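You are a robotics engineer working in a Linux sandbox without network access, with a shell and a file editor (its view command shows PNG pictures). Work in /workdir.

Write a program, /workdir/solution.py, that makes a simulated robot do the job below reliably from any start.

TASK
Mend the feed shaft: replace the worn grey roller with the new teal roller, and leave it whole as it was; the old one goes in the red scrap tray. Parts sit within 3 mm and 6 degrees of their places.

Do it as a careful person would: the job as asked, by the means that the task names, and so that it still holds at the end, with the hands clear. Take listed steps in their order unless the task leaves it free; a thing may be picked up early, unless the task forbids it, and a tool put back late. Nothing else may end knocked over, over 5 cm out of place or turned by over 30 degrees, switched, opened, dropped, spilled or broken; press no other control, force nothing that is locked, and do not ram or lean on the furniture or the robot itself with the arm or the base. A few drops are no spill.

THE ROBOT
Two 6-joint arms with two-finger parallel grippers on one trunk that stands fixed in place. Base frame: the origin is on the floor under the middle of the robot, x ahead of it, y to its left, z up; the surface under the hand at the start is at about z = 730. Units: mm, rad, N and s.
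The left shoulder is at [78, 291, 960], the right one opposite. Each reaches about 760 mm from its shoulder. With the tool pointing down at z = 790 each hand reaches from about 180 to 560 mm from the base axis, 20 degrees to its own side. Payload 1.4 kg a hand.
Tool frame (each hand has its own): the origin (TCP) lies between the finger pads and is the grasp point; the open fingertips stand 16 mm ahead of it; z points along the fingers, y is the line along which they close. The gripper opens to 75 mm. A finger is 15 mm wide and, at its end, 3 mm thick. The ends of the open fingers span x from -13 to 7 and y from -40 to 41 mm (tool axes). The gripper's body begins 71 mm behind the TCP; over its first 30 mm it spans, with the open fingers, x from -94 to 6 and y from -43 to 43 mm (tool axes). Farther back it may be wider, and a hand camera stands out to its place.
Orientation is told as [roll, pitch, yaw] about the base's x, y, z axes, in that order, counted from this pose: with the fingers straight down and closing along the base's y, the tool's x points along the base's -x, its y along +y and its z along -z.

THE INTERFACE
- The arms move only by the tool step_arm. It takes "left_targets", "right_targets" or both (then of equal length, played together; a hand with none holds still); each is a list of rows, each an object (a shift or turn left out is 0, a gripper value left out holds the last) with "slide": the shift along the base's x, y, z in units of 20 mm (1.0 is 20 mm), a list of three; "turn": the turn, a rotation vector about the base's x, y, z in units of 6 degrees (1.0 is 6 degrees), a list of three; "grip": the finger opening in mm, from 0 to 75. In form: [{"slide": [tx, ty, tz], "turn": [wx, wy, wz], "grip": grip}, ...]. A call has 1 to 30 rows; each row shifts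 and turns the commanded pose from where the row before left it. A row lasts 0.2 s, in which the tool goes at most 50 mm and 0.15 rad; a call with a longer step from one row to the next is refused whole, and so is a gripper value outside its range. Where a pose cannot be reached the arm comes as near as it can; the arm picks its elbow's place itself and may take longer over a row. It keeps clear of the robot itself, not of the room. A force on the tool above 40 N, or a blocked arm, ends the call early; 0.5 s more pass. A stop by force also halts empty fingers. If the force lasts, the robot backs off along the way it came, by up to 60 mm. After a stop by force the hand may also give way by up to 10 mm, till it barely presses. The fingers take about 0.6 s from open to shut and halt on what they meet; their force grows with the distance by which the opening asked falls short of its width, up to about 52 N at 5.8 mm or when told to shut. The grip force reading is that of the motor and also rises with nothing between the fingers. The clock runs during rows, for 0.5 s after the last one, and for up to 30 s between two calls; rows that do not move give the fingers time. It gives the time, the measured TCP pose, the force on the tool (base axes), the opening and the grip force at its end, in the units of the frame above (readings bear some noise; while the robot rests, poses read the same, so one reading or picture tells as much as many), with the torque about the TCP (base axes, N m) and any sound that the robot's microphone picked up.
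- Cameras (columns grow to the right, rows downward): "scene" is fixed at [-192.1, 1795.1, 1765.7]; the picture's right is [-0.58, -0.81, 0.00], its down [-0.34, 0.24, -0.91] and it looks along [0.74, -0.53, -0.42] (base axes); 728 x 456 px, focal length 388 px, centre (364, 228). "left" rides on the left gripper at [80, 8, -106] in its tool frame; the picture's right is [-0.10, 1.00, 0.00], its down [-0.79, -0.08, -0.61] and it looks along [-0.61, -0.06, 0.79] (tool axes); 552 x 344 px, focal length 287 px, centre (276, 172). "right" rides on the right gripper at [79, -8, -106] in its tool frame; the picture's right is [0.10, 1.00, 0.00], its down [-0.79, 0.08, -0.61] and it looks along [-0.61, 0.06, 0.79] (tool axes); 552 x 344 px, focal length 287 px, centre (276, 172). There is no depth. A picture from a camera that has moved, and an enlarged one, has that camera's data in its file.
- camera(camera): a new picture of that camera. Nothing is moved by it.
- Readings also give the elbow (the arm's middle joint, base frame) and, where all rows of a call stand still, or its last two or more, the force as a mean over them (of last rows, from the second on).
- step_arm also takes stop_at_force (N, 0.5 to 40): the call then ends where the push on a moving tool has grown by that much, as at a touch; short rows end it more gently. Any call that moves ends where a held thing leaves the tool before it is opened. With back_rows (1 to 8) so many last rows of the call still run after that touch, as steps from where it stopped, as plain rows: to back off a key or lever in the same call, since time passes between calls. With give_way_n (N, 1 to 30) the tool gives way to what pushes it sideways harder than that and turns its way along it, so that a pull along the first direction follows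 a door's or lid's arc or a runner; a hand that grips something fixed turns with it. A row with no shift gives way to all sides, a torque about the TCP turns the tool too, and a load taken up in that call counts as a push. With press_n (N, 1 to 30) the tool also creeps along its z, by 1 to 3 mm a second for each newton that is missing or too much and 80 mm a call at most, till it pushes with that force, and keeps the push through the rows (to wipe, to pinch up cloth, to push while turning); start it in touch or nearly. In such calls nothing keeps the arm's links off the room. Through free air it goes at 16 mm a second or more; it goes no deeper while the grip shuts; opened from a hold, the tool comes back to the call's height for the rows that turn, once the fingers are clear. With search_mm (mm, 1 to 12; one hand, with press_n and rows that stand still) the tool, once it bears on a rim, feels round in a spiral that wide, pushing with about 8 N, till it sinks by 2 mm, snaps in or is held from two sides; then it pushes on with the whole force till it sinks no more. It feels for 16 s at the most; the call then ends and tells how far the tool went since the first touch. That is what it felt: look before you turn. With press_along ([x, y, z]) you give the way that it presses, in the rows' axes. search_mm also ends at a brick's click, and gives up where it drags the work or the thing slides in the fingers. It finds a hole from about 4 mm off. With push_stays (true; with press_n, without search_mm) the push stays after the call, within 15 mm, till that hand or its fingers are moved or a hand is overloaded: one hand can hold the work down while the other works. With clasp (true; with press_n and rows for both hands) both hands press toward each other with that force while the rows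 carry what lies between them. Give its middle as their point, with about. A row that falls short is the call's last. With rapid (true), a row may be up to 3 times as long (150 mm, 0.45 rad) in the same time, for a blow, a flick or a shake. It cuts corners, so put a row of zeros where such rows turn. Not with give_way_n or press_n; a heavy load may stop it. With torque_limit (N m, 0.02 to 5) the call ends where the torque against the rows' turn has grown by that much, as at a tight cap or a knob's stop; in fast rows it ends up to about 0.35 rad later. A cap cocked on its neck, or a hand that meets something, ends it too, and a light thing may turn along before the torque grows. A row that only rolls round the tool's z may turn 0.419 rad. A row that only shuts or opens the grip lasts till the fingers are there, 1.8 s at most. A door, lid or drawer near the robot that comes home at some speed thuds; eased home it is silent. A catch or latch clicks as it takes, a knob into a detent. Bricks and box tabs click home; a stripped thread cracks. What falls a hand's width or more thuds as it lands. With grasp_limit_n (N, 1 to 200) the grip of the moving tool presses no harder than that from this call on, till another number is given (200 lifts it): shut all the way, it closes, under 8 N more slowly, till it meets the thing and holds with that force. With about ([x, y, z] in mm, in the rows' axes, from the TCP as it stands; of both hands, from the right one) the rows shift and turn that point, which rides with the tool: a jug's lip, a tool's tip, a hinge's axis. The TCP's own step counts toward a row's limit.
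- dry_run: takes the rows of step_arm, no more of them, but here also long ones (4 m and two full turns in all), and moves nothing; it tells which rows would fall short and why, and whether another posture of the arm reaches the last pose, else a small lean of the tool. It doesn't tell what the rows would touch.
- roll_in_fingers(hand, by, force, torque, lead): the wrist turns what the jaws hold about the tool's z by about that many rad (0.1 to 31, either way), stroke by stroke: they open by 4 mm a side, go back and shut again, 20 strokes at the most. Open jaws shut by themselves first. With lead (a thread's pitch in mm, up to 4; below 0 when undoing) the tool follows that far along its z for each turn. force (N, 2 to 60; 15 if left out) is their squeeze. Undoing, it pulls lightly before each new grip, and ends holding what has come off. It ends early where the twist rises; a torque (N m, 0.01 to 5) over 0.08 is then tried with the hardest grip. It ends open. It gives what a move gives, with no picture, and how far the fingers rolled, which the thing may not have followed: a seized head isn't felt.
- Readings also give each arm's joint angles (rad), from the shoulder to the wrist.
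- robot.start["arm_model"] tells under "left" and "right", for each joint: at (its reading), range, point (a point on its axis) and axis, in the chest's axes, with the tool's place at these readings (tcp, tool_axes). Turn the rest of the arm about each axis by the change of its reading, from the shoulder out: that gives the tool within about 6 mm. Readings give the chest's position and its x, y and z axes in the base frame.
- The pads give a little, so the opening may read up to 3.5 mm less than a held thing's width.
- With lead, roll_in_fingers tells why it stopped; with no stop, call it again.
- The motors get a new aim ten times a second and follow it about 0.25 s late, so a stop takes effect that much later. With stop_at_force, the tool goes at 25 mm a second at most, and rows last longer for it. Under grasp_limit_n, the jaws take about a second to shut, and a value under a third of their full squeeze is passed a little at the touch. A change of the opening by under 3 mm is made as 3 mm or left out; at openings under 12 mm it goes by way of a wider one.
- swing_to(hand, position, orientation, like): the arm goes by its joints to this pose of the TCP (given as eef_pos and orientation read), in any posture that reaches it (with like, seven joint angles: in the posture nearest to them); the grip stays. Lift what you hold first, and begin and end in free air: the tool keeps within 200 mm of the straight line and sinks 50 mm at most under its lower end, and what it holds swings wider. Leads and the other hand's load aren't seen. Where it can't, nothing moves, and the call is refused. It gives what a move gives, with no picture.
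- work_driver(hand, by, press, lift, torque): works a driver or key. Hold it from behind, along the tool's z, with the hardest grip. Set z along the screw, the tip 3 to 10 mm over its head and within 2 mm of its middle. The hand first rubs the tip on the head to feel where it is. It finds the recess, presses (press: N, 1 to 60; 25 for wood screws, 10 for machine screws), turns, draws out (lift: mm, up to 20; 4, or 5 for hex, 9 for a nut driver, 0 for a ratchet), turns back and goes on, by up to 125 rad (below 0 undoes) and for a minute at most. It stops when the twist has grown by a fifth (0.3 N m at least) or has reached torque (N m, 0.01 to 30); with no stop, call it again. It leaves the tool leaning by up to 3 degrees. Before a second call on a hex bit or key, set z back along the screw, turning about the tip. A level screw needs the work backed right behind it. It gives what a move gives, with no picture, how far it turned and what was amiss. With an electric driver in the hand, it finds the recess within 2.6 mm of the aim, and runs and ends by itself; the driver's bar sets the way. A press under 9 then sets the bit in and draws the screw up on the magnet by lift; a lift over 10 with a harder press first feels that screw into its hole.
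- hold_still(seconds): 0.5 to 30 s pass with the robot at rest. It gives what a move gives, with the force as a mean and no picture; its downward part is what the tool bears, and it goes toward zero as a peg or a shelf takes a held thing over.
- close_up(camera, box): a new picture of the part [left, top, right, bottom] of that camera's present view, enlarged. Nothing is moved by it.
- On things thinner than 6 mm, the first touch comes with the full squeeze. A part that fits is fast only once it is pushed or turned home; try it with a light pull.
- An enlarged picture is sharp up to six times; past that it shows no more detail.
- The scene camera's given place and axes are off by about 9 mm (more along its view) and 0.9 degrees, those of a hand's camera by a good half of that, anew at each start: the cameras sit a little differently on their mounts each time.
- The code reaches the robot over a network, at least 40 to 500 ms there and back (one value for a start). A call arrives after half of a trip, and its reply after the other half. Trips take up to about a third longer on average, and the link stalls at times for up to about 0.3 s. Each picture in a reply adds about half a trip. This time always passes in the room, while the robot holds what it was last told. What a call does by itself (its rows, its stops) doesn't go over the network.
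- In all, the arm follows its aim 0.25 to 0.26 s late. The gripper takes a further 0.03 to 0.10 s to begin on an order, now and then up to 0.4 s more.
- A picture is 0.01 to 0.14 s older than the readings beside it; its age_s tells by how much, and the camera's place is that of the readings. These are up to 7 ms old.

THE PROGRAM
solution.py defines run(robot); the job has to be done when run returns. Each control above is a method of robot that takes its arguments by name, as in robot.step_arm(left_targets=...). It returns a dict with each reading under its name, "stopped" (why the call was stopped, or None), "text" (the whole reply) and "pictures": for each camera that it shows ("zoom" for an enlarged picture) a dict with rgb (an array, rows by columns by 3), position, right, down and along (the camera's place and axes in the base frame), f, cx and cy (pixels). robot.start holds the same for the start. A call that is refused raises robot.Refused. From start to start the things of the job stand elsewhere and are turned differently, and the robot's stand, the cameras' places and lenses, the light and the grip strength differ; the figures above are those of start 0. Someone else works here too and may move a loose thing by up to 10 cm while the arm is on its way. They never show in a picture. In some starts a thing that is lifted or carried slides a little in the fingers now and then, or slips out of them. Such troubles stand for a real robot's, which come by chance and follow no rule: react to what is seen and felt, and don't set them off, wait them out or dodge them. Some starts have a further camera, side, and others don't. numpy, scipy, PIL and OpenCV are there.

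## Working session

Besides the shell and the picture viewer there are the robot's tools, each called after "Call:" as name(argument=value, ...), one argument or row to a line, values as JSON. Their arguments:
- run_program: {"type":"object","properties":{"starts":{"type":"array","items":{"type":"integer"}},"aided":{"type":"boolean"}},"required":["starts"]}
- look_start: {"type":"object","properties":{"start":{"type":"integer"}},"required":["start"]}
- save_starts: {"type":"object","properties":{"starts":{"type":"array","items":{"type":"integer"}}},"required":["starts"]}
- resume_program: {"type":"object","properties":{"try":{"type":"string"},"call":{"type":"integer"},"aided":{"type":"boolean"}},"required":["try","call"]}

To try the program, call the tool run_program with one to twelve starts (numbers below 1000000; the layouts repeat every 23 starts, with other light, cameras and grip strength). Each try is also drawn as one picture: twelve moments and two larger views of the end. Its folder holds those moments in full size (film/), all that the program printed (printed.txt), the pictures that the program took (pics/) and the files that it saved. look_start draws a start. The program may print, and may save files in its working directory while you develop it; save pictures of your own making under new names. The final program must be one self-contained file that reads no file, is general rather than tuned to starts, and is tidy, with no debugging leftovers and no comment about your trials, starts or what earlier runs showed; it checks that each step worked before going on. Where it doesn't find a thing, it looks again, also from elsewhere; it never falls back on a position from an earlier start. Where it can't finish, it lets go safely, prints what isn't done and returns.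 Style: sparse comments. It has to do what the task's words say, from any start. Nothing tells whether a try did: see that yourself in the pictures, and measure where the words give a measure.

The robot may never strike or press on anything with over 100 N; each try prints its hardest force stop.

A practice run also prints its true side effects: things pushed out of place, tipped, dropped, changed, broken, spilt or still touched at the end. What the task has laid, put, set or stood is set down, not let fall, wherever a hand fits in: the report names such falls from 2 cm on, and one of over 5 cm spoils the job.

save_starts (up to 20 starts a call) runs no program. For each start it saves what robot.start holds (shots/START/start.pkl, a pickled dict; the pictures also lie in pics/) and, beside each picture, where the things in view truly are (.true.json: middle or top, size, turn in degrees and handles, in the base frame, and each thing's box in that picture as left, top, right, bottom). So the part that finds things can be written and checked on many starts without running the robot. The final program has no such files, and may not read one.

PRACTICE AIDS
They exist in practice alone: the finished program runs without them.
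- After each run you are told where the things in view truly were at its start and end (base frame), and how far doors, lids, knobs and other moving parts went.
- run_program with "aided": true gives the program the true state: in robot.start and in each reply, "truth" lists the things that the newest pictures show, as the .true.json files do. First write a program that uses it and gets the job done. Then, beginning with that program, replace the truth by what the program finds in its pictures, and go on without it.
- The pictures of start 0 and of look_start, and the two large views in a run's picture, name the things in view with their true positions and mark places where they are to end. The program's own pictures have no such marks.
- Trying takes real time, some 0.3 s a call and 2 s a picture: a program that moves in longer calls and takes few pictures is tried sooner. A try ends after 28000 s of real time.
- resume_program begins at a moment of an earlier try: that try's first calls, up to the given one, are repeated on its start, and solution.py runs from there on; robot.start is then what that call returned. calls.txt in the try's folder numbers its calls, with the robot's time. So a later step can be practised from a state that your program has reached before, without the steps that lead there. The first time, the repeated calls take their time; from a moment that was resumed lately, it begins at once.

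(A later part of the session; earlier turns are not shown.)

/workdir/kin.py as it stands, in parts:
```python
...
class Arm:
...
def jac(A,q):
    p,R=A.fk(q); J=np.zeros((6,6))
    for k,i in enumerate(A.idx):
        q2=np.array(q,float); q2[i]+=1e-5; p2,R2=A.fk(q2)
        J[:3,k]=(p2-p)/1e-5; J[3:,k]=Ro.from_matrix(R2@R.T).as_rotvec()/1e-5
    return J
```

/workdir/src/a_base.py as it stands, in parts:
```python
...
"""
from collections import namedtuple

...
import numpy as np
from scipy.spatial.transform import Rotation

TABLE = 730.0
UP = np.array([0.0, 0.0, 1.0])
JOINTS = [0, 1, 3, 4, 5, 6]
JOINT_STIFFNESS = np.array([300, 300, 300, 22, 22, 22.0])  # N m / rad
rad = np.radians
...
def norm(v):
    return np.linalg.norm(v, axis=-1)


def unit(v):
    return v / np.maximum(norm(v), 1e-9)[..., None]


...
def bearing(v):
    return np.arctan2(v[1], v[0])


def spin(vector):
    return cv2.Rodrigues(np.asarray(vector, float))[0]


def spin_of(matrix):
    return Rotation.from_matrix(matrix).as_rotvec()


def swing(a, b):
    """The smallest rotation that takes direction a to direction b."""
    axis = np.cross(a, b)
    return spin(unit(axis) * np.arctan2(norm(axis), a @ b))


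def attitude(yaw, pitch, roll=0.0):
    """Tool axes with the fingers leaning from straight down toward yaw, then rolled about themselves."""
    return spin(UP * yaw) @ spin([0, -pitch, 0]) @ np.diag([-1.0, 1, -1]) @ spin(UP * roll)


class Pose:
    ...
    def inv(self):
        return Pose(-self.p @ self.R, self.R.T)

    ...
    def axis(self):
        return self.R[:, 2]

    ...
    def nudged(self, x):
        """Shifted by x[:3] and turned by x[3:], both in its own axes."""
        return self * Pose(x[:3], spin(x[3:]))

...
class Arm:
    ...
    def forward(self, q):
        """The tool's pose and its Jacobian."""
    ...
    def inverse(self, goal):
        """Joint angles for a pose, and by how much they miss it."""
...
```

View /workdir/v/a.png

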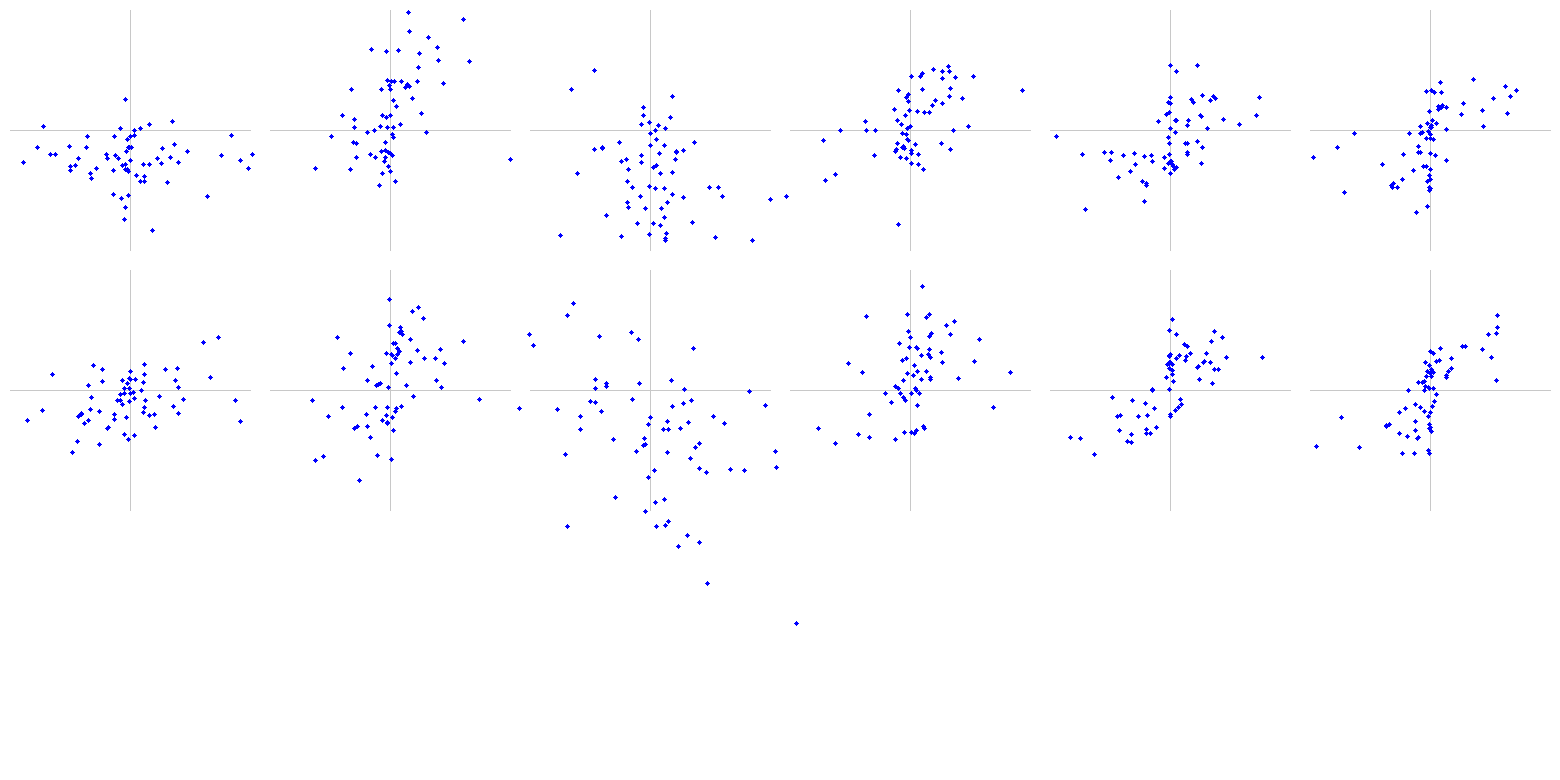

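```bash
cd /workdir && cat > /tmp/f2.py <<'EOF'
import sys,pickle; sys.path.insert(0,'/workdir')
from kin import *
import cv2
np.set_printoptions(precision=1,suppress=True,linewidth=200)
img=np.full((6*200,1600,3),255,'u1')
m=pickle.load(open(f'runs/013_start0/log.pkl','rb'))[-1]; L=m['L']; A=Arm(m['model']['left'])
J=jac(A,np.array(L[1]['q'])); p0,R0_=L[1]['read']
f=lambda P:np.linalg.solve(J,np.r_[P[0]-p0,Ro.from_matrix(P[1]@R0_.T).as_rotvec()])*1e3
C=np.array([f(l['cmd']) for l in L[1:]]); Q=np.array([f(l['read']) for l in L[1:]]); q=np.array([l['q'] for l in L[1:]])[:,A.idx]*1e3; q-=q[0]
for j in range(6):
    sy=6 if j<3 else 3
    for S,c in((C,(0,0,255)),(Q,(255,0,0)),(q,(0,160,0))):
        pts=np.c_[np.arange(len(S))*23+10,j*200+100-S[:,j]*sy].astype(int); cv2.polylines(img,[pts],False,c,1,cv2.LINE_AA)
        for p in pts: cv2.circle(img,tuple(p),2,c,-1)
cv2.imwrite('v/a.png',img)
for l in L[1:14]: print(l['cmd'][0],l['read'][0],l['F'],l['t'])
EOF
python3 /tmp/f2.py; head -c 1500 runs/013_start0/calls.txt
```

```text
[436.1 131.6 830. ] [435.8 133.3 832.7] [-0.2, -0.1, 1.2] 2.4
[431.4 131.7 825.9] [431.9 132.6 827.8] [0.0, -0.6, 0.5] 4.4
[441.5 128.3 833. ] [439.5 128.7 831.7] [0.1, 0.3, -0.4] 6.5
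[436.8 129.4 828.9] [436.9 129.3 829.9] [-2.8, 1.3, 0.2] 8.7
[438.1 132.4 831.6] [436.7 131.7 830.7] [2.5, -1.2, -2.2] 10.8
[434.2 122.4 828.8] [433.  123.4 829.7] [-0.8, 1.1, 2.0] 12.9
[432.7 133.  831.3] [432.6 131.3 830.5] [2.7, -1.2, -2.5] 15.1
[443.9 133.6 832.3] [441.6 134.  832.2] [-2.8, 0.5, 1.2] 17.2
[433.3 131.2 829.8] [433.9 130.8 829.2] [0.2, -0.2, -0.3] 19.4
[430.  133.9 824.2] [430.  133.9 825.9] [-1.5, 0.3, 0.5] 21.5
[432.6 140.7 829.5] [431.9 139.2 827.9] [1.2, -1.3, -1.6] 23.6
[432.6 140.7 829.5] [431.9 139.2 828. ] [1.6, -0.5, -1.0] 27.3
[436.  138.4 832.5] [435.  138.  830.9] [1.8, -1.0, -0.4] 29.3
1 2.4 s step_arm
2 4.4 s step_arm
3 4.5 s close_up
4 6.5 s step_arm
5 6.6 s close_up
6 8.7 s step_arm
7 8.8 s close_up
8 10.8 s step_arm
9 10.9 s close_up
10 12.9 s step_arm
11 13.0 s close_up
12 15.1 s step_arm
13 15.2 s close_up
14 17.2 s step_arm
15 17.3 s close_up
16 19.4 s step_arm
17 19.4 s close_up
18 21.5 s step_arm
19 21.6 s close_up
20 23.6 s step_arm
21 27.3 s hold_still
22 29.3 s step_arm
23 29.4 s close_up
24 31.5 s step_arm
25 31.6 s close_up
26 33.6 s step_arm
27 33.7 s close_up
28 35.8 s step_arm
29 35.9 s close_up
30 37.9 s step_arm
31 38.0 s close_up
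32 40.1 s step_arm
33 40.1 s close_up
34 42.2 s step_arm
35 42.3 s close_up
36 44.4 s step_arm
37 44.4 s close_up
38 46.5 s step_arm
39 46.6 s close_up
40 48.6 s step_arm
41 52.2 s hold_still
42 54.2 s step_arm
43 54.3 s close_up
44 56.4 s step_arm
45 56.5 s close_up
46 58.6 s step_arm
47 58.7 s close_up
48 60.7 s step_arm
49 60.8 s close_up
50 62.9 s step_arm
51 64.9 s step_arm
52 66.9 s step_arm
53 68.9 s step_arm
54 70.9 s step_arm
55 72.9 s step_arm
56 76.5 s hold_still
57 78.5 s step_arm
58 80.5 s step_arm
59 82.5 s step_arm
60 84.5 s step_arm
61 86.5 s step_arm
62 88.5 s step_arm
63 90.5 s step_arm
64 92.6 s step_arm
65 94.6 s step_arm
66 96.6 s step_arm
67 100.2 s hold_still
68 102.2 s step_arm
69 104.2 s step_arm
70 106.2 s step_arm
71 108.2 s step_arm
72 110.3 s step_arm
73 112.3 s step_arm
74 114.3 s step_arm
75 116.3 s step_arm
76 118.3 s step_arm
77 120.3 s step_arm
78 123.9 s hold_still
79 125.9 s s
```

View /workdir/v/a.png

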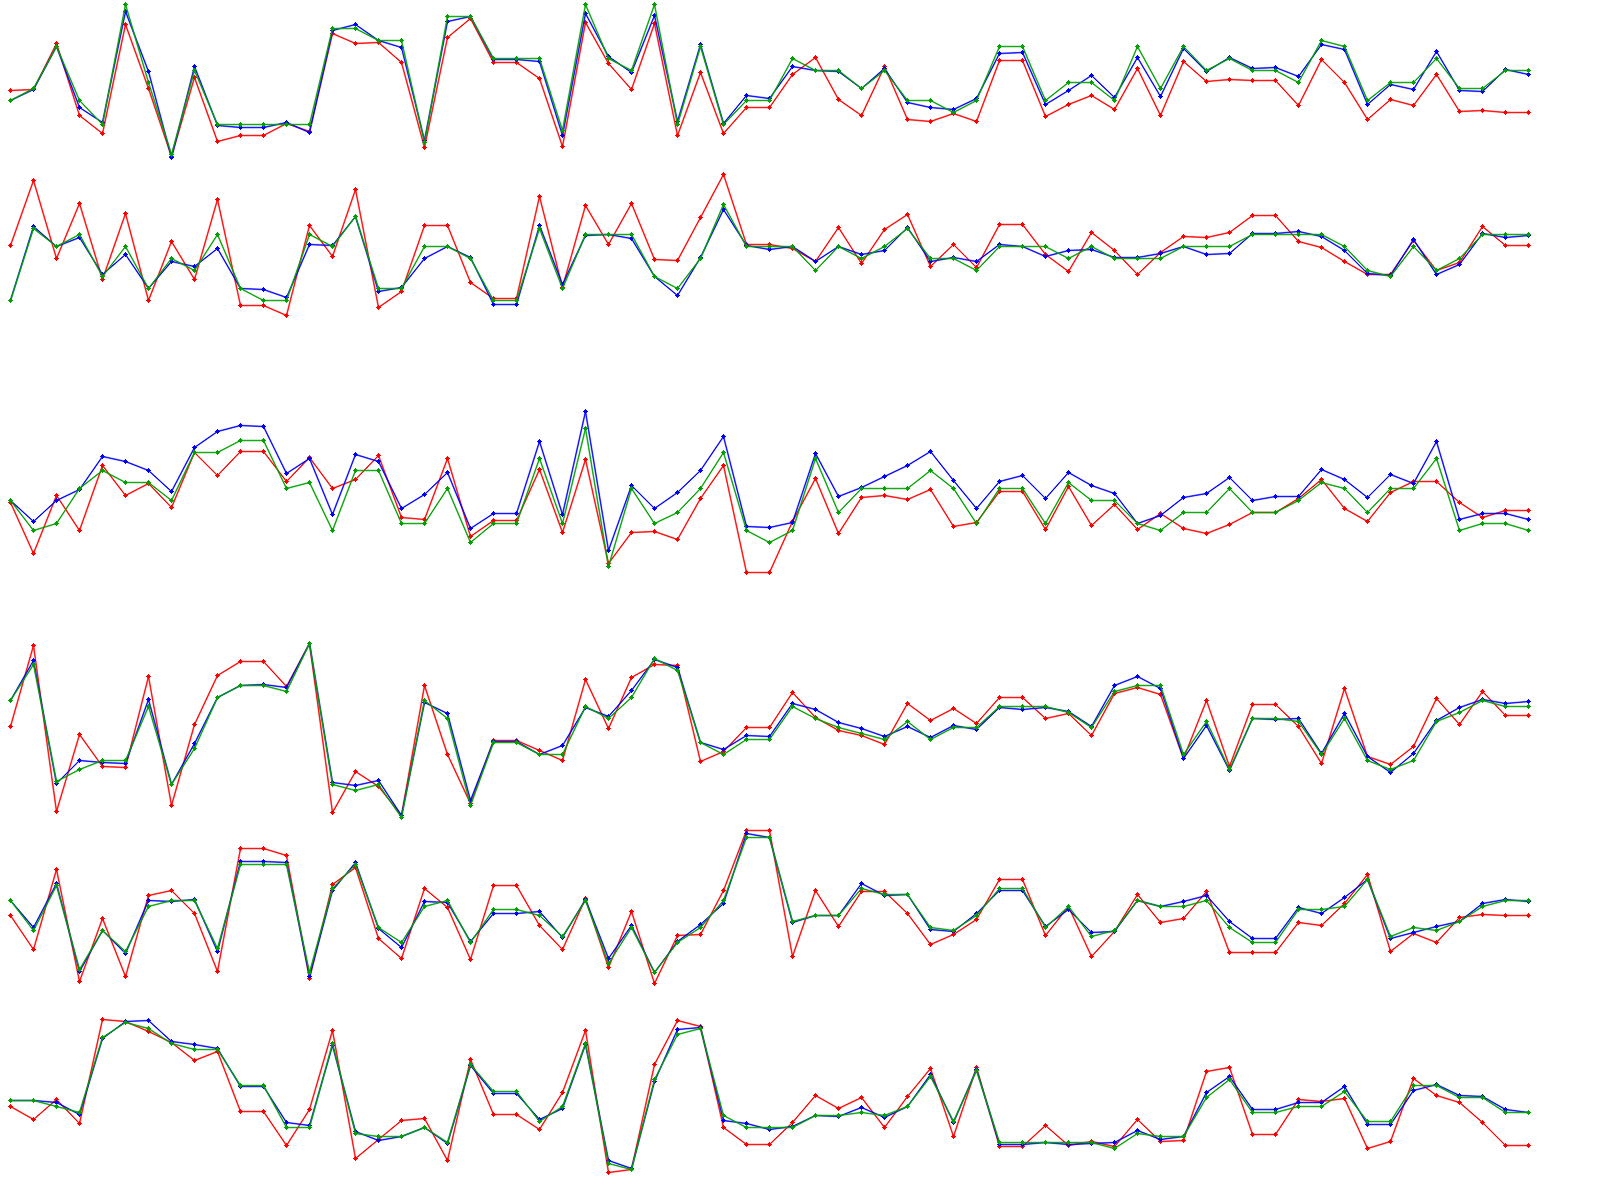

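```bash
cd /workdir
cat > src/b_shapes.py <<'EOF'
# edges: which outlines are reliable: s sides, t top rim, b bottom rim, n near top rim, c corners of the flat
Solid = namedtuple("Solid", "radius low high edges bevel flat", defaults=("stb", 0.0, np.inf))
Part = namedtuple("Part", "name solids colour seat")

BASE = [Solid(45, 2, 18, "st", 2.5), Solid(11, 18, 20, ""), Solid(7.5, 20, 30, "")]
WORN = Part("worn grey roller", [Solid(18, 0, 30, "stb", 0.5, 10)], "grey", 30)
NEW = Part("new teal roller", [Solid(18, 0, 30, "stb", 0.5, 10)], "teal", 30)
SPACER = Part("spacer", [Solid(7.5, 0, 16)], "yellow", 60)
FEED = Part("feed roller", [Solid(12, 0.5, 26)], "black", 76)
GEAR = Part("gear", [Solid(17, 0, 8, "s"), Solid(7.5, 8, 14, "")], "white", 102)
CAP = Part("cap", [Solid(8.5, 0, 14, "st", 1.8)], "blue", 117)
SHAFT_TOP = 124.0

# a finger's corners as (x, thickness, z) in tool axes
FINGER_EDGES = [[(5.3, 0, 16), (-5.4, 0, 16), (-19.5, 0, -0.6), (-34.3, 0, -26.2)],
                [(5.3, 0, 16), (5.7, 2.66, 16), (5.85, 7.57, -11.5), (5.8, 19.1, -38.6)]]
FINGER_BLOCKS = [[(6, 3, 16), (-6, 3, 16), (-20, 5, 0), (6, 8, -12), (-38, 14, -27), (6, 15, -27)],
                 [(-38, 14, -27), (6, 15, -27), (-95, 20, -49), (6, 38, -52), (-95, 38, -60)]]
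PALM = [(x, y, z) for x in (-95, 8) for y in (-75, 75) for z in (-100, -54)]


def raised(part, height):
    return [s._replace(low=s.low + height, high=s.high + height) for s in part.solids]


def section(solid):
    """Points round a solid's cross-section and the outward normals there."""
    corner = np.arccos(min(solid.flat / solid.radius, 1))
    angle = np.linspace(corner, 2 * np.pi - corner, 180)
    normals = np.c_[np.cos(angle), np.sin(angle), 0 * angle]
    rim = solid.radius * normals
    if corner:
        rim = np.vstack([rim, np.linspace(rim[-1], rim[0], 70)])
        normals = np.vstack([normals, np.tile([1.0, 0, 0], (70, 1))])
    return rim, normals


def covered(points, eye, solid):
    way = eye - points
    ends = (np.array([[solid.low + 0.3], [solid.high - 0.3]]) - points[:, 2]) / (way[:, 2] + 1e-9)
    first, last = np.maximum(ends.min(0), 0), ends.max(0)
    nearest = -(points * way)[:, :2].sum(1) / (way[:, :2] ** 2).sum(1)
    at = points + np.clip(nearest, first, np.maximum(first, last))[:, None] * way
    return (last > first) & (norm(at[:, :2]) < solid.radius + 0.5)


def outline(solids, eye, step):
    """Points on the visible edges of stacked cylinders, and the tangents there."""
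    found = []
    for solid in solids:
        rim, normals = section(solid)
        ahead = ((eye - rim) * normals).sum(1)
        facing = ahead > 0
        turning = facing != np.roll(facing, 1)
        usable = np.arange(len(rim)) % max(1, round(step * 29 / solid.radius)) == 0
        for shift in range(-4, 4):
            usable &= ~np.roll(turning, shift)
        lines = turning & ("s" in solid.edges)
        if "c" in solid.edges:
            lines[[0, 180]] |= facing[[0, 180]]
        count = max(3, int((solid.high - solid.low) / step))
        heights = np.linspace(solid.low + 1, solid.high - solid.bevel - 0.7, count)[:, None] * UP
        points = [(rim[lines, None] + heights).reshape(-1, 3)]
        tangents = [np.tile(UP, (len(points[0]), 1))]
        for mark, height, sign in (("t", solid.high, 1), ("b", solid.low, -1)):
            above = sign * (eye[2] - height)
            keep = usable & (((facing != (above > 0)) & (mark in solid.edges))
                             | (facing & (above > 0) & (mark == "t") & ("n" in solid.edges)))
            inner = ((ahead + above > 0) != (above > 0))[:, None]
            points.append((rim + height * UP - solid.bevel * np.where(inner, normals, sign * UP))[keep])
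            tangents.append(np.cross(UP, normals[keep]))
        points, tangents = np.vstack(points), np.vstack(tangents)
        seen = np.ones(len(points), bool)
        for other in solids:
            if other is not solid:
                seen &= ~covered(points, eye, other)
        found.append((points[seen], tangents[seen]))
    return np.vstack([f[0] for f in found]), np.vstack([f[1] for f in found])


def finger_outline(gap, eye, step):
    points, tangents = [], []
    for side in (-1, 1):
        for corners in FINGER_EDGES[side * eye[1] > gap / 2 - 8:]:
            corners = (np.array(corners) + [0, gap / 2, 0]) * [1, side, 1]
            for a, b in zip(corners, corners[1:]):
                share = np.linspace(0.15, 0.85, 2 + int(norm(b - a) / 3))[:, None]
                points.append(a + share * (b - a))
                tangents.append(unit(b - a) + 0 * share)
    return np.vstack(points), np.vstack(tangents)


def gripper_blocks(pose, gap):
    """The gripper as convex blocks, each given by its bounding planes."""
    blocks = [PALM]
    for block in map(np.array, FINGER_BLOCKS):
        block = np.vstack([block, block * [1, 0, 1]]) + [0, gap / 2, 0]
        blocks += [block, block * [1, -1, 1]]
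    return [ConvexHull(pose(block)).equations for block in blocks]
EOF
cat > src/c_sight.py <<'EOF'
class View:
    """A picture with the place of its camera and the grippers that may hide things in it."""

    def __init__(self, picture, camera, blocks=()):
        self.rgb = picture["rgb"].astype(np.float32)
        self.size = np.array(self.rgb.shape[1::-1])
        self.focal = picture["f"]
        self.centre = np.array([picture["cx"], picture["cy"]]) - 0.5
        self.camera, self.blocks = camera, blocks
        self.smooth = cv2.GaussianBlur(self.rgb, (0, 0), 0.8)

    def project(self, points):
        local = (points - self.camera.p) @ self.camera.R
        return self.centre + self.focal * local[..., :2] / np.maximum(local[..., 2:], 1)

    def ray(self, pixels):
        flat = (np.asarray(pixels, float) - self.centre) / self.focal
        return unit(np.concatenate([flat, np.ones_like(flat[..., :1])], -1) @ self.camera.R.T)

    def at_height(self, pixels, height):
        ray = self.ray(pixels)
        return self.camera.p + ray * (height - self.camera.p[2]) / np.minimum(ray[..., 2:], -1e-3)

    def grain(self, point):
        """Millimetres to a pixel at a point."""
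        return (point - self.camera.p) @ self.camera.axis / self.focal

    def shows(self, points, margin=0.4):
        pixels = self.project(points)
        seen = ((pixels > 3) & (pixels < self.size - 4)).all(-1)
        for planes in self.blocks:
            near = planes[:, :3] @ self.camera.p + planes[:, 3] - margin
            far = points @ planes[:, :3].T + planes[:, 3] - margin
            cross = near / (near - far + 1e-9)
            enter, leave = np.where(far < near, cross, 0).max(-1), np.where(far > near, cross, 1).min(-1)
            seen &= np.maximum(enter, 0) >= np.minimum(leave, 1)
        return seen

    def sample(self, image, pixels):
        rows = pixels.reshape(len(pixels), -1, 2).astype(np.float32)
        values = cv2.remap(image, rows, None, cv2.INTER_LINEAR, borderMode=cv2.BORDER_REPLICATE)
        return values.reshape(pixels.shape[:-1] + image.shape[2:])

    @cached_property
    def light(self):
        return 255 * (self.smooth / 255) ** 1.8

    @cached_property
    def slopes(self):
        """Edge strength from 0 to 1 across each of eight directions."""
        image = cv2.GaussianBlur(16 * np.sqrt(self.rgb + 5), (0, 0), 1.5)
        dx, dy = cv2.Sobel(image, -1, 1, 0) / 8, cv2.Sobel(image, -1, 0, 1) / 8
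        across = np.array([norm(dx * np.cos(a) + dy * np.sin(a)) for a in np.arange(8) * np.pi / 8])
        strength = np.maximum(across - np.roll(across, 4, 0), 0)
        return np.pad(strength / (strength + 5), ((0, 0), (1, 1), (1, 1)))

    def normals(self, points, tangents):
        return unit(self.project(points + 0.1 * tangents) - self.project(points))[:, ::-1] * [-1, 1]

    def edges(self, points, tangents, reach):
        """Where the picture's edges lie next to predicted ones: pixels, normals and how clear they are."""
        pixels, normals = self.project(points), self.normals(points, tangents)
        steps = np.arange(-reach - 1, reach + 1.01, 0.5)
        line = pixels[:, None] + steps[:, None] * normals[:, None]
        beside = 2 * normals[:, None, ::-1] * [-1, 1]
        light = sum(self.sample(self.light, line + k * beside) for k in (-1, 0, 1)) / 3
        slope, steps = norm(light[:, 2:] - light[:, :-2]), steps[1:-1]
        best = np.argmax(slope * np.exp(-0.8 * (steps / reach) ** 2), 1).clip(1, len(steps) - 2)
        before, peak, after = (slope[np.arange(len(best)), best + k] for k in (-1, 0, 1))
        offset = steps[best] + 0.5 * np.clip((before - after) / np.minimum(before - 2 * peak + after, -1e-6) / 2, -1, 1)
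        level = light[np.arange(len(best)), best + 1].mean(-1)
        return pixels + offset[:, None] * normals, normals, peak ** 2 / (peak ** 2 + 2 + 0.5 * level)


def seen_edges(view, shape, pose, step):
    eye = pose.inv(view.camera.p)
    points, tangents = shape(eye, step) if callable(shape) else outline(shape, eye, step)
    seen = view.shows(pose(points))
    return points[seen], tangents[seen], seen.sum() / max(len(seen), 1)


def match(view, shape, pose, shifts):
    """How well the outline lies on the picture's edges for each shift of the pose."""
    points, tangents, _ = seen_edges(view, shape, pose, 5 * view.grain(pose.p))
    if len(points) < 6:
        return np.zeros(len(shifts))
    points = pose(points)
    normals = view.normals(points, tangents @ pose.R.T)
    way = np.round(np.arctan2(normals[:, 1], normals[:, 0]) * 8 / np.pi).astype(int) % 8
    pixels = np.clip(view.project(points + shifts[:, None]) + 1.5, 0, view.size + 1).astype(int)
    return view.slopes[way, pixels[..., 1], pixels[..., 0]].mean(1)


def grid(*spans):
    """All combinations of values from -reach to reach, for each (reach, step)."""
    axes = [np.arange(-int(reach / step), int(reach / step) + 1) * step for reach, step in spans]
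    return np.stack(np.meshgrid(*axes, indexing="ij"), -1).reshape(-1, len(axes))


def hunt(view, shape, pose, reach, lean=0.0, middle=0.0):
    """The best match within reach of the pose, leaning by up to lean about a point at height middle."""
    pivot = pose(UP * middle)
    sight = swing(view.camera.axis, unit(pivot - view.camera.p)) @ view.camera.R
    step = 2 * view.grain(pivot)
    shifts = grid((reach, step), (reach, step), (min(reach, 14), 0.035 * norm(pivot - view.camera.p))) @ sight.T
    best = (-1, pose)
    for turn in grid((lean, 0.06), (0, 1), (lean, 0.03)) @ sight.T:
        leaning = Pose(pivot, spin(turn) @ pose.R) * Pose(-UP * middle)
        scores = match(view, shape, leaning, shifts)
        if scores.max() > best[0]:
            best = scores.max(), leaning + shifts[scores.argmax()]
    return best[1]


Fit = namedtuple("Fit", "pose quality share")


def fit(views, shape, pose, spread, reaches=(6, 4, 3, 2.5), prior=None):
    """Refines a pose on the edges; spread is its doubt as (across, along, lean, turn) about the prior."""
    prior = pose if prior is None else prior
    stiffness = np.diag(1 / np.array(spread, float)[[0, 0, 1, 2, 2, 3]] ** 2)
    for reach in reaches:
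        marks, shares = [], []
        for view in views:
            points, tangents, share = seen_edges(view, shape, pose, 3 * view.grain(pose.p))
            shares.append(share)
            if len(points):
                marks.append((view, points, *view.edges(pose(points), tangents @ pose.R.T, reach)))
        if not marks:
            return Fit(pose, 0.0, 0.0)
        clear = np.concatenate([mark[4] for mark in marks])
        for _ in range(3):
            misses, slopes = [], []
            for view, points, pixels, normals, _ in marks:
                local = (view.camera.inv * pose)(points)
                pull = np.c_[normals, -(normals * local[:, :2]).sum(1) / local[:, 2]] * view.focal / local[:, 2:]
                pull = pull @ view.camera.R.T @ pose.R
                misses.append(((view.project(pose(points)) - pixels) * normals).sum(1))
                slopes.append(np.c_[pull, np.cross(points, pull)])
            miss, slope = np.concatenate(misses), np.vstack(slopes)
            weighted = slope.T * clear / (1 + (3.5 * miss / reach) ** 2) ** 2
            away = prior.inv * pose
            pose = pose.nudged(-np.linalg.solve(weighted @ slope + stiffness,
                                                weighted @ miss + stiffness @ np.r_[away.p, spin_of(away.R)]))
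    return Fit(pose, np.mean((np.abs(miss) < 1) & (clear > 0.3)), max(shares))
EOF
cat > src/d_hand.py <<'EOF'
Shot = namedtuple("Shot", "picture camera read q gap")


class Hand:
    def __init__(self, robot, side):
        start = robot.start
        self.robot, self.side, self.other = robot, side, None
        self.arm = Arm(start["arm_model"][side], Pose(start["chest position"], np.array(start["chest axes"]).T))
        self.shoulder = self.arm.points[0]
        self.offsets, self.lag, self.mount = np.zeros(6), np.zeros(6), Pose()
        self.note(start)
        self.command = self.read

    def note(self, reply):
        side = self.side
        turn = Rotation.from_euler("xyz", reply[side + "_orientation"]).as_matrix()
        self.read = Pose(reply[side + "_eef_pos"], turn @ attitude(0, 0))
        self.q = np.array(reply[side + "_joint angles"])[JOINTS]
        self.gap, self.squeeze = reply[side + "_finger_gap"], reply[side + "_finger_force"]
        self.force = np.array(reply[side + "_ft_force"])

    def drift(self, q):
        """What takes the tool's pose as read to its pose in the world."""
        return self.arm.forward(q + self.offsets)[0] * self.arm.forward(q)[0].inv

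    @property
    def pose(self):
        return self.drift(self.q) * self.read

    def yaw_to(self, point):
        return bearing(point - self.shoulder)

    def aim(self, goal, push=(0, 0, 0)):
        """The command that holds the tool at goal while it pushes with that force."""
        q = self.q + self.arm.inverse(goal)[0] - self.arm.inverse(self.pose)[0]
        tool, jacobian = self.arm.forward(q)
        bent = self.arm.forward(q + jacobian[:3].T @ push / 1000 / JOINT_STIFFNESS)[0]
        wanted = bent * tool.inv * self.drift(q).inv * goal
        return Pose(wanted.p + self.lag[:3], spin(self.lag[3:]) @ wanted.R)

    def play(self, rows, **options):
        """Runs the rows and tells whether all of them were carried out."""
        for first in range(0, len(rows), 30):
            reply = self.robot.step_arm(**{self.side + "_targets": rows[first:first + 30]}, **options)
            self.note(reply)
            self.other.note(reply)
            if reply["stopped"] or "out of reach" in reply["text"]:
                self.command = Pose(self.read.p + self.lag[:3], spin(self.lag[3:]) @ self.read.R)
                return False
        return True

    def move(self, *goals, step=40, push=(0, 0, 0), free=True, rest=1, **options):
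        """Goes through the goals by at most step a row; free says that the tool ends out of touch."""
        rows = []
        for goal in goals:
            command = self.aim(goal, push)
            shift, turn = command.p - self.command.p, spin_of(command.R @ self.command.R.T)
            count = int(max(norm(shift) / step, norm(turn) / 0.12)) + 1
            rows += [{"slide": (shift / count / 20).tolist(), "turn": (turn / count / rad(6)).tolist()}] * count
            self.command = command
        done = self.play(rows + [{}] * rest, **options)
        if done and free:
            lag = np.r_[self.command.p - self.read.p, spin_of(self.command.R @ self.read.R.T)]
            self.lag += 0.4 * (lag - self.lag)
        return done

    def settle(self, goal, within=1.5, tries=3):
        for _ in range(tries):
            self.move(goal, step=10)
            if norm(self.pose.p - goal.p) < within:
                return True
        return False

    def grip(self, opening, force=200):
        self.play([{"grip": float(opening)}, {}, {}], grasp_limit_n=force)

    def shoot(self, point=None, span=None):
        """A picture, enlarged to span millimetres from top to bottom round the point if one is given."""
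        if point is None:
            picture = self.robot.camera(camera=self.side)["pictures"][self.side]
        else:
            whole = self.view(self.whole._replace(read=self.read, q=self.q), bare=True)
            half = whole.size / 2 * np.clip(span / whole.grain(point) / whole.size[1], 1 / 6, 1)
            middle = np.clip(whole.project(point), half, whole.size - half)
            box = np.round(np.r_[middle - half, middle + half]).astype(int).tolist()
            picture = self.robot.close_up(camera=self.side, box=box)["pictures"]["zoom"]
        return self.framed(picture)

    def framed(self, picture):
        axes = Rotation.from_matrix(np.array([picture[k] for k in ("right", "down", "along")]).T).as_matrix()
        return Shot(picture, self.read.inv * Pose(picture["position"], axes), self.read, self.q, self.gap)

    @cached_property
    def whole(self):
        return self.framed(self.robot.start["pictures"][self.side])

    def view(self, shot, bare=False):
        tool = self.drift(shot.q) * shot.read
        blocks = [] if bare else gripper_blocks(tool, shot.gap) + gripper_blocks(self.other.pose, self.other.gap)
        return View(shot.picture, tool * self.mount * shot.camera, blocks)

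    def look(self, point=None, span=None):
        return self.view(self.shoot(point, span))

    def calibrate_mount(self, shots):
        """Finds where the camera truly sits from the outline of the fingers."""
        views = [View(shot.picture, shot.camera) for shot in shots]
        shape = partial(finger_outline, shots[0].gap)
        shifts = grid((14, 0.7), (14, 0.7), (18, 2)) @ views[0].camera.R.T
        widest = sorted(views, key=lambda view: view.focal)[:3]
        start = Pose(shifts[sum(match(view, shape, Pose(), shifts) for view in widest).argmax()])
        found = fit(views, shape, start, (5, 5, 0.006, 0.006), (4, 3, 2, 2))
        self.mount = found.pose.inv
        return found.quality
EOF
sed -i 's/^from collections import namedtuple/from collections import namedtuple\nfrom functools import cached_property, partial/; s/^from scipy.spatial.transform import Rotation/from scipy.spatial import ConvexHull\nfrom scipy.spatial.transform import Rotation/' src/a_base.py
cat > build.sh <<'EOF'
#!/bin/bash
# usage: build.sh [extra files appended]
cd /workdir
python3 - "$@" <<'PY'
import sys,glob
parts=[open(f).read().strip('\n') for f in sorted(glob.glob('src/*.py'))]
open('lib.py','w').write('\n\n\n'.join(parts)+'\n')
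open('solution.py','w').write('\n\n\n'.join(parts+[open(f).read().strip('\n') for f in sys.argv[1:]])+'\n')
PY
python3 -c "import solution"
EOF
chmod +x build.sh; ./build.sh; python3 -c "
import pickle; s=pickle.load(open('shots/0/start.pkl','rb')); print([k for k in s]); print(s['text'][:1500]); print({k:v for k,v in s['pictures']['left'].items() if k!='rgb'})"; grep -h "out of reach" runs/*/printed.txt | cut -c1-600 | head -3
```

```text
['stopped', 'text', 'time_s', 'left_eef_pos', 'left_orientation', 'left_ft_force', 'left_wrist_torque', 'left_finger_gap', 'left_finger_force', 'left_joint angles', 'left_elbow', 'right_eef_pos', 'right_orientation', 'right_ft_force', 'right_wrist_torque', 'right_finger_gap', 'right_finger_force', 'right_joint angles', 'right_elbow', 'chest position', 'chest axes', 'pictures', 'arm_model']
time_s: 0.0
left_eef_pos: [287.8, 169.7, 995.8]
left_orientation: [-0.004, -0.002, -0.005]
left_ft_force: [0.4, -1.2, -0.6]
left_wrist_torque: [0.0, -0.02, -0.01]
left_finger_gap: 75.0
left_finger_force: 0.0
left_joint angles: [0.447, 0.11, 0.0, 1.648, 1.382, 1.569, 0.442]
left_elbow: [103.9, 279.1, 1221.9]
right_eef_pos: [266.5, -59.7, 996.4]
right_orientation: [0.007, 0.0, 0.003]
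right_ft_force: [0.0, 0.0, 0.2]
right_wrist_torque: [-0.01, 0.05, 0.01]
right_finger_gap: 75.0
right_finger_force: 0.0
right_joint angles: [0.763, 0.288, 0.0, 1.431, 1.419, 1.566, 0.759]
right_elbow: [129.1, -233.9, 1212.9]
chest position: [-0.0, -0.1, 960.1]
chest axes: [[1.0, 0.0, 0.0], [0.0, 1.0, 0.0], [0.0, 0.0, 1.0]]
{'position': array([ 208.9,  177.7, 1101.9]), 'right': array([ 0.1031,  0.9946, -0.0024]), 'down': array([ 0.7846, -0.0799,  0.6148]), 'along': array([ 0.6113, -0.0652, -0.7887]), 'f': 287.4, 'cx': 276.0, 'cy': 172.0, 'age_s': 0.048}
      ["right hand out of reach, approached as far as the arm can: row 3 (row 3: the arm would meet the robot's body; short by 11.0 mm and 0.0 rad)", 'head pan, tilt: [-0.182, 1.004]']
```

```bash
cd /workdir && cat >> src/d_hand.py <<'EOF'


def calibrate_joints(hands, sightings, guess):
    """Finds the joint offsets that make all sightings (hand, shot, stand in tool axes) agree on one upright stand."""
    def misses(x):
        for hand, offsets in zip(hands, x[2:].reshape(-1, 6)):
            hand.offsets = offsets.copy()
        middle = np.r_[x[:2], TABLE + 60]
        seen = [hand.drift(shot.q) * shot.read * stand for hand, shot, stand in sightings]
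        return np.concatenate([np.r_[pose(60 * UP) - middle, 150 * pose.axis[:2]] for pose in seen] + [x[2:] / 0.05])

    start = np.r_[guess[:2], np.zeros(6 * len(hands))]
    best = least_squares(misses, start, loss="soft_l1", f_scale=1.5, x_scale=np.r_[1, 1, [0.003] * 6 * len(hands)]).x
    return np.r_[best[:2], TABLE], np.median(np.abs(misses(best)))
EOF
sed -i 's/^from scipy.spatial import ConvexHull/from scipy.optimize import least_squares\nfrom scipy.spatial import ConvexHull/' src/a_base.py; ./build.sh
cat > devlib.py <<'EOF'
import pickle, time
np.set_printoptions(precision=2, suppress=True, linewidth=200)


def overlay(view, shape, pose, s=1, reach=2.5):
    im = cv2.resize((255 * (view.rgb[..., ::-1] / 255.) ** .7).astype('u1'), None, fx=s, fy=s, interpolation=cv2.INTER_CUBIC)
    P, T, _ = seen_edges(view, shape, pose, 3 * view.grain(pose.p))
    if len(P):
        q, n, w = view.edges(pose(P), T @ pose.R.T, reach); u = view.project(pose(P)); e = ((u - q) * n).sum(1)
        for a, b, c in zip(u, e, w):
            cv2.circle(im, tuple(np.round((a + .5) * s - .5).astype(int).tolist()), 1 if s > 1 else 0, (0, 255, 0) if abs(b) < 1 and c > .3 else (0, 0, 255), -1)
    return im


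def sheet(ims, out, cols=3):
    h = max(i.shape[0] for i in ims); w = max(i.shape[1] for i in ims)
    M = np.zeros(((len(ims) + cols - 1) // cols * h, cols * w, 3), 'u1')
    for k, i in enumerate(ims):
        M[k // cols * h:k // cols * h + i.shape[0], k % cols * w:k % cols * w + i.shape[1]] = i
    cv2.imwrite(out, M)


def ps(p):
    return '%s tilt %s yaw %.1f' % (p.p, np.degrees(p.axis[:2]), np.degrees(p.yaw))
EOF
cat > /tmp/t1.py <<'EOF'
import sys; sys.path.insert(0,'/workdir')
from lib import *
exec(open('/workdir/devlib.py').read())
class R: pass
STACK=BASE+[s._replace(edges='') for s in raised(WORN,30)]+sum([raised(p,p.seat) for p in (SPACER,FEED,GEAR,CAP)],[])
ims=[]
for s in(1,16,3):
    L=pickle.load(open(f'runs/010_start{s}/log.pkl','rb')); m=L.pop(); st=np.r_[m['truth']['feed shaft stand']['centre'][:2],730]
    r=R(); r.start=pickle.load(open(f'shots/{s}/start.pkl','rb')); H=[Hand(r,'left'),Hand(r,'right')]; H[0].other,H[1].other=H[1],H[0]; S=[]
    for h in H:
        shots=[]; h.other.note(r.start)
        for l in L:
            if l['h']==h.side and l['tag']=='zoom': h.note(l['read']); shots.append(h.framed(l['pic']))
        t=time.time(); q=h.calibrate_mount(shots); print(s,h.side,q,h.mount.p,np.degrees(spin_of(h.mount.R)),time.time()-t)
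        for sh in shots:
            t=time.time(); v=h.view(sh); p=hunt(v,STACK,Pose(st),30,.06,60); t1=time.time(); f=fit([v],STACK,p,(20,20,.1,.01)); print('   %.2f %.2f'%(f.quality,f.share),f.pose.p-st,np.degrees(f.pose.axis[:2]),'%.2f %.2f'%(t1-t,time.time()-t1))
            S.append((h,sh,sh.read.inv*f.pose)); ims.append(overlay(v,STACK,f.pose))
    t=time.time(); p,res=calibrate_joints(H,S,st); print(p-st,res,[np.degrees(h.offsets) for h in H],time.time()-t)
sheet(ims[::4],'v/a.png')
EOF
python3 /tmp/t1.py
```

```text
Traceback (most recent call last):
  File "/tmp/t1.py", line 14, in <module>
    t=time.time(); q=h.calibrate_mount(shots); print(s,h.side,q,h.mount.p,np.degrees(spin_of(h.mount.R)),time.time()-t)
                     ~~~~~~~~~~~~~~~~~^^^^^^^
  File "/workdir/lib.py", line 500, in calibrate_mount
    start = Pose(shifts[sum(match(view, shape, Pose(), shifts) for view in widest).argmax()])
                        ~~~^^^^^^^^^^^^^^^^^^^^^^^^^^^^^^^^^^^^^^^^^^^^^^^^^^^^^^^
  File "/workdir/lib.py", line 500, in <genexpr>
    start = Pose(shifts[sum(match(view, shape, Pose(), shifts) for view in widest).argmax()])
                            ~~~~~^^^^^^^^^^^^^^^^^^^^^^^^^^^^^
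  File "/workdir/lib.py", line 326, in match
    points, tangents, _ = seen_edges(view, shape, pose, 5 * view.grain(pose.p))
                          ~~~~~~~~~~^^^^^^^^^^^^^^^^^^^^^^^^^^^^^^^^^^^^^^^^^^^
  File "/workdir/lib.py", line 319, in seen_edges
    points, tangents = shape(eye, step) if callable(shape) else outline(shape, eye, step)
                       ~~~~~^^^^^^^^^^^
  File "/workdir/lib.py", line 225, in finger_outline
    for corners in FINGER_EDGES[side * eye[1] > gap / 2 - 8:]:
                   ~~~~~~~~~~~~^^^^^^^^^^^^^^^^^^^^^^^^^^^^^^
TypeError: slice indices must be integers or None or have an __index__ method
```

View /workdir/v/a.png

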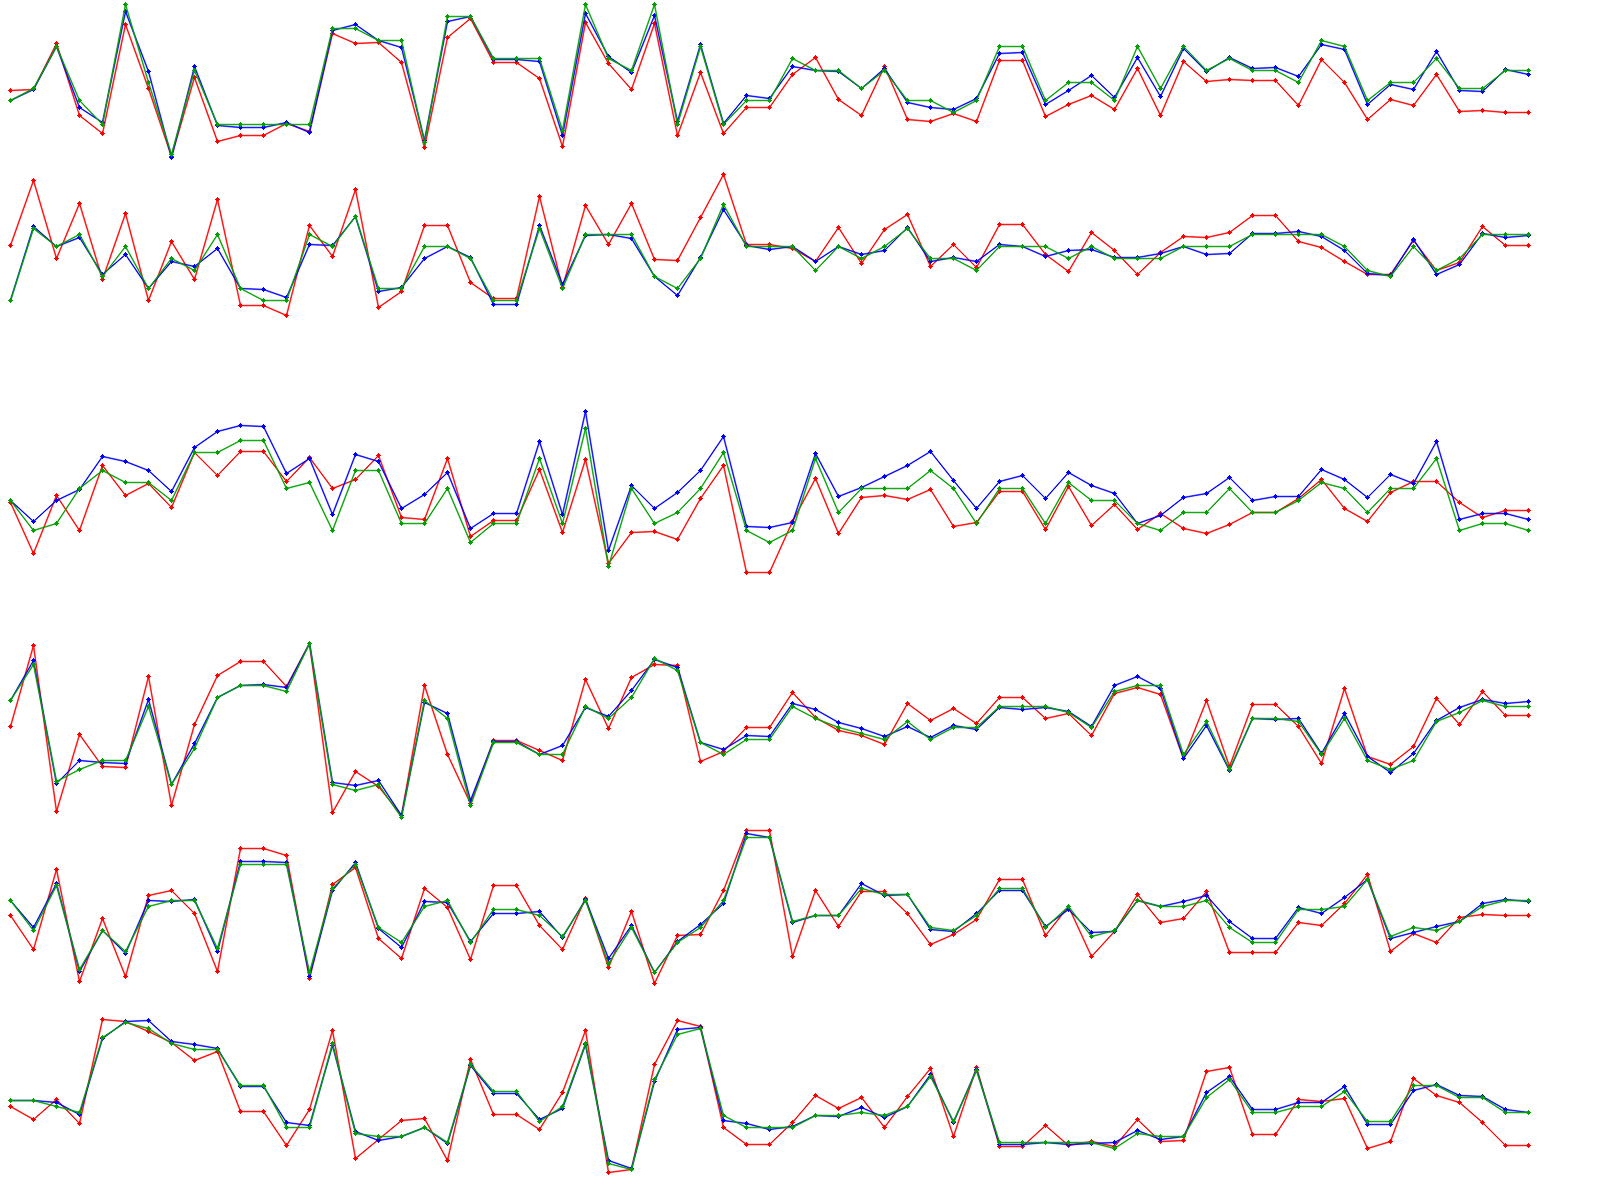

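```bash
cd /workdir && sed -i 's/FINGER_EDGES\[side \* eye\[1\] > gap \/ 2 - 8:\]/FINGER_EDGES[int(side * eye[1] > gap \/ 2 - 8):]/' src/b_shapes.py && ./build.sh && python3 /tmp/t1.py
```

```text
1 left 0.7227214377406932 [-6.5  -5.02  0.57] [ 0.04 -0.4   0.14] 1.4331743717193604
   0.94 0.79 [ -5.12 -21.64   4.82] [-0.64  2.29] 0.75 0.02
   0.95 0.81 [  0.06 -15.6    7.26] [-1.91  1.47] 0.66 0.02
   0.99 0.77 [  1.45 -11.32   7.06] [-2.38  0.77] 1.04 0.03
   0.96 1.00 [  5.17 -12.68   9.1 ] [-2.43  0.8 ] 0.85 0.02
   0.95 1.00 [ -0.1  -13.72   5.74] [-1.12  0.51] 0.89 0.03
   0.95 0.91 [  4.25 -12.52   7.73] [-3.29  1.38] 1.02 0.03
   0.95 0.74 [ -2.39 -12.77  12.9 ] [-3.29 -0.2 ] 1.16 0.03
   0.98 1.00 [ -0.4  -14.34  15.24] [-3.1  -0.41] 1.13 0.03
1 right 0.7675675675675676 [-3.05 -1.67  2.75] [0.19 0.11 0.21] 1.370194435119629
   0.95 0.72 [-2.3  -0.68 -0.12] [ 1.76 -1.86] 0.64 0.03
   0.90 0.80 [-1.47  2.4   0.49] [ 1.86 -2.64] 0.80 0.03
   0.94 0.80 [-1.49  4.07 -0.28] [ 2.17 -2.91] 0.82 0.03
   0.94 1.00 [-3.01  5.45  1.28] [ 2.09 -2.99] 0.98 0.03
   0.90 0.93 [-1.64  3.74  3.09] [ 2.3  -2.62] 1.01 0.03
   0.98 1.00 [-2.95  4.16 -2.78] [ 1.8 -3.1] 1.05 0.03
   0.93 0.89 [-0.99  3.27 -0.28] [ 2.39 -3.19] 1.23 0.04
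   0.96 1.00 [-2.24  6.16  0.15] [ 2.53 -3.02] 1.22 0.03
[-6.63  4.91  0.  ] 0.3276100982367378 [array([-0.56, -0.41,  1.08,  1.85,  1.31,  4.35]), array([ 1.81, -0.57,  1.05, -0.62,  2.45, -2.92])] 0.7981140613555908
16 left 0.777490297542044 [-0.74 -3.19  3.74] [ 0.24 -0.36 -0.24] 1.3661224842071533
   0.90 0.84 [-2.78  6.38 -6.41] [ 2.2  -1.97] 0.82 0.03
   0.89 0.90 [ 0.32  5.48 -7.27] [ 1.72 -2.02] 0.87 0.02
   0.91 0.86 [ 2.9   4.96 -7.83] [ 1.68 -2.1 ] 1.40 0.03
   0.92 1.00 [ 0.67  7.81 -7.31] [ 1.63 -2.05] 0.97 0.03
   0.90 1.00 [ 2.99  8.26 -6.37] [ 1.62 -2.35] 0.95 0.03
   0.96 1.00 [-0.03  5.63 -7.27] [ 1.64 -1.66] 0.97 0.03
   0.89 1.00 [  3.94   4.13 -11.7 ] [ 2.03 -2.59] 1.02 0.03
   0.94 1.00 [  2.93   5.77 -14.35] [ 1.65 -2.3 ] 0.95 0.03
16 right 0.9077540106951871 [-0.39  0.27  2.98] [-0.49 -0.36  0.03] 1.1369001865386963
   0.92 0.73 [-0.2  11.97  4.95] [-0.83 -1.88] 0.60 0.02
   0.98 0.82 [ 0.72 11.35  7.62] [-1.27 -2.  ] 0.68 0.02
   0.93 0.77 [0.69 9.12 7.86] [-1.35 -1.97] 0.64 0.02
   0.94 1.00 [ 2.2  12.36  8.96] [-1.37 -1.98] 0.83 0.02
   0.94 1.00 [2.49 9.09 7.55] [-1.56 -1.62] 0.82 0.02
   0.96 0.97 [-0.28 12.35  6.37] [-1.14 -2.11] 0.84 0.02
   0.97 0.89 [-0.88  7.62 11.59] [-1.36 -1.66] 1.00 0.03
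   0.98 1.00 [-0.06 10.74 13.86] [-1.29 -1.58] 0.98 0.03
[  2.05 -15.65   0.  ] 0.2709503013204453 [array([ 1.71, -0.49,  0.51, -2.68, -0.2 ,  1.05]), array([-1.99, -0.12,  0.57,  1.71,  0.9 ,  0.15])] 0.6810352802276611
3 left 0.8036649214659686 [5.98 8.24 0.93] [0.36 0.06 0.24] 1.0929629802703857
   0.88 0.85 [-10.16  -9.46   1.99] [1.94 1.39] 0.66 0.02
   0.91 0.85 [ -3.31 -10.68   1.5 ] [0.74 0.96] 0.68 0.02
   0.88 0.85 [ 0.46 -6.55  1.52] [0.36 0.33] 1.10 0.02
   0.94 1.00 [-0.61 -6.74  3.03] [0.28 0.6 ] 0.81 0.02
   0.92 1.00 [-2.88 -5.86  0.55] [1.15 0.02] 0.70 0.03
   0.93 1.00 [-0.48 -7.27  3.78] [-0.21  1.2 ] 0.77 0.03
   0.87 0.89 [-2.51 -8.44  2.51] [-0.43 -0.13] 0.99 0.03
   0.92 1.00 [ -1.39 -13.4    1.79] [ 0.12 -0.8 ] 0.95 0.03
3 right 0.6735751295336787 [ 6.   -0.59 -6.91] [-0.46  0.04  0.14] 1.1458749771118164
   0.87 0.64 [-0.08 11.43  2.85] [-1.26 -0.05] 0.53 0.02
   0.95 0.78 [3.04 8.29 3.94] [-1.67  0.36] 0.65 0.03
   0.92 0.77 [2.3  7.78 4.1 ] [-1.81  0.93] 0.59 0.02
   0.91 1.00 [5.53 7.28 5.29] [-1.93  0.65] 0.80 0.03
   0.95 0.92 [4.   6.22 2.75] [-2.32  0.63] 0.83 0.03
   0.97 0.91 [3.22 6.87 4.91] [-1.29  0.72] 0.89 0.03
   0.99 0.88 [1.7  5.65 7.08] [-2.24  1.18] 0.96 0.03
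   0.97 1.00 [3.33 7.52 8.72] [-1.93  1.36] 0.92 0.02
[-2.47  1.08  0.  ] 0.4205709613699668 [array([ 0.53, -1.19,  2.56, -1.31,  2.3 ,  3.11]), array([-0.68, -0.02,  0.23,  1.1 , -0.57,  2.32])] 0.7699284553527832
```

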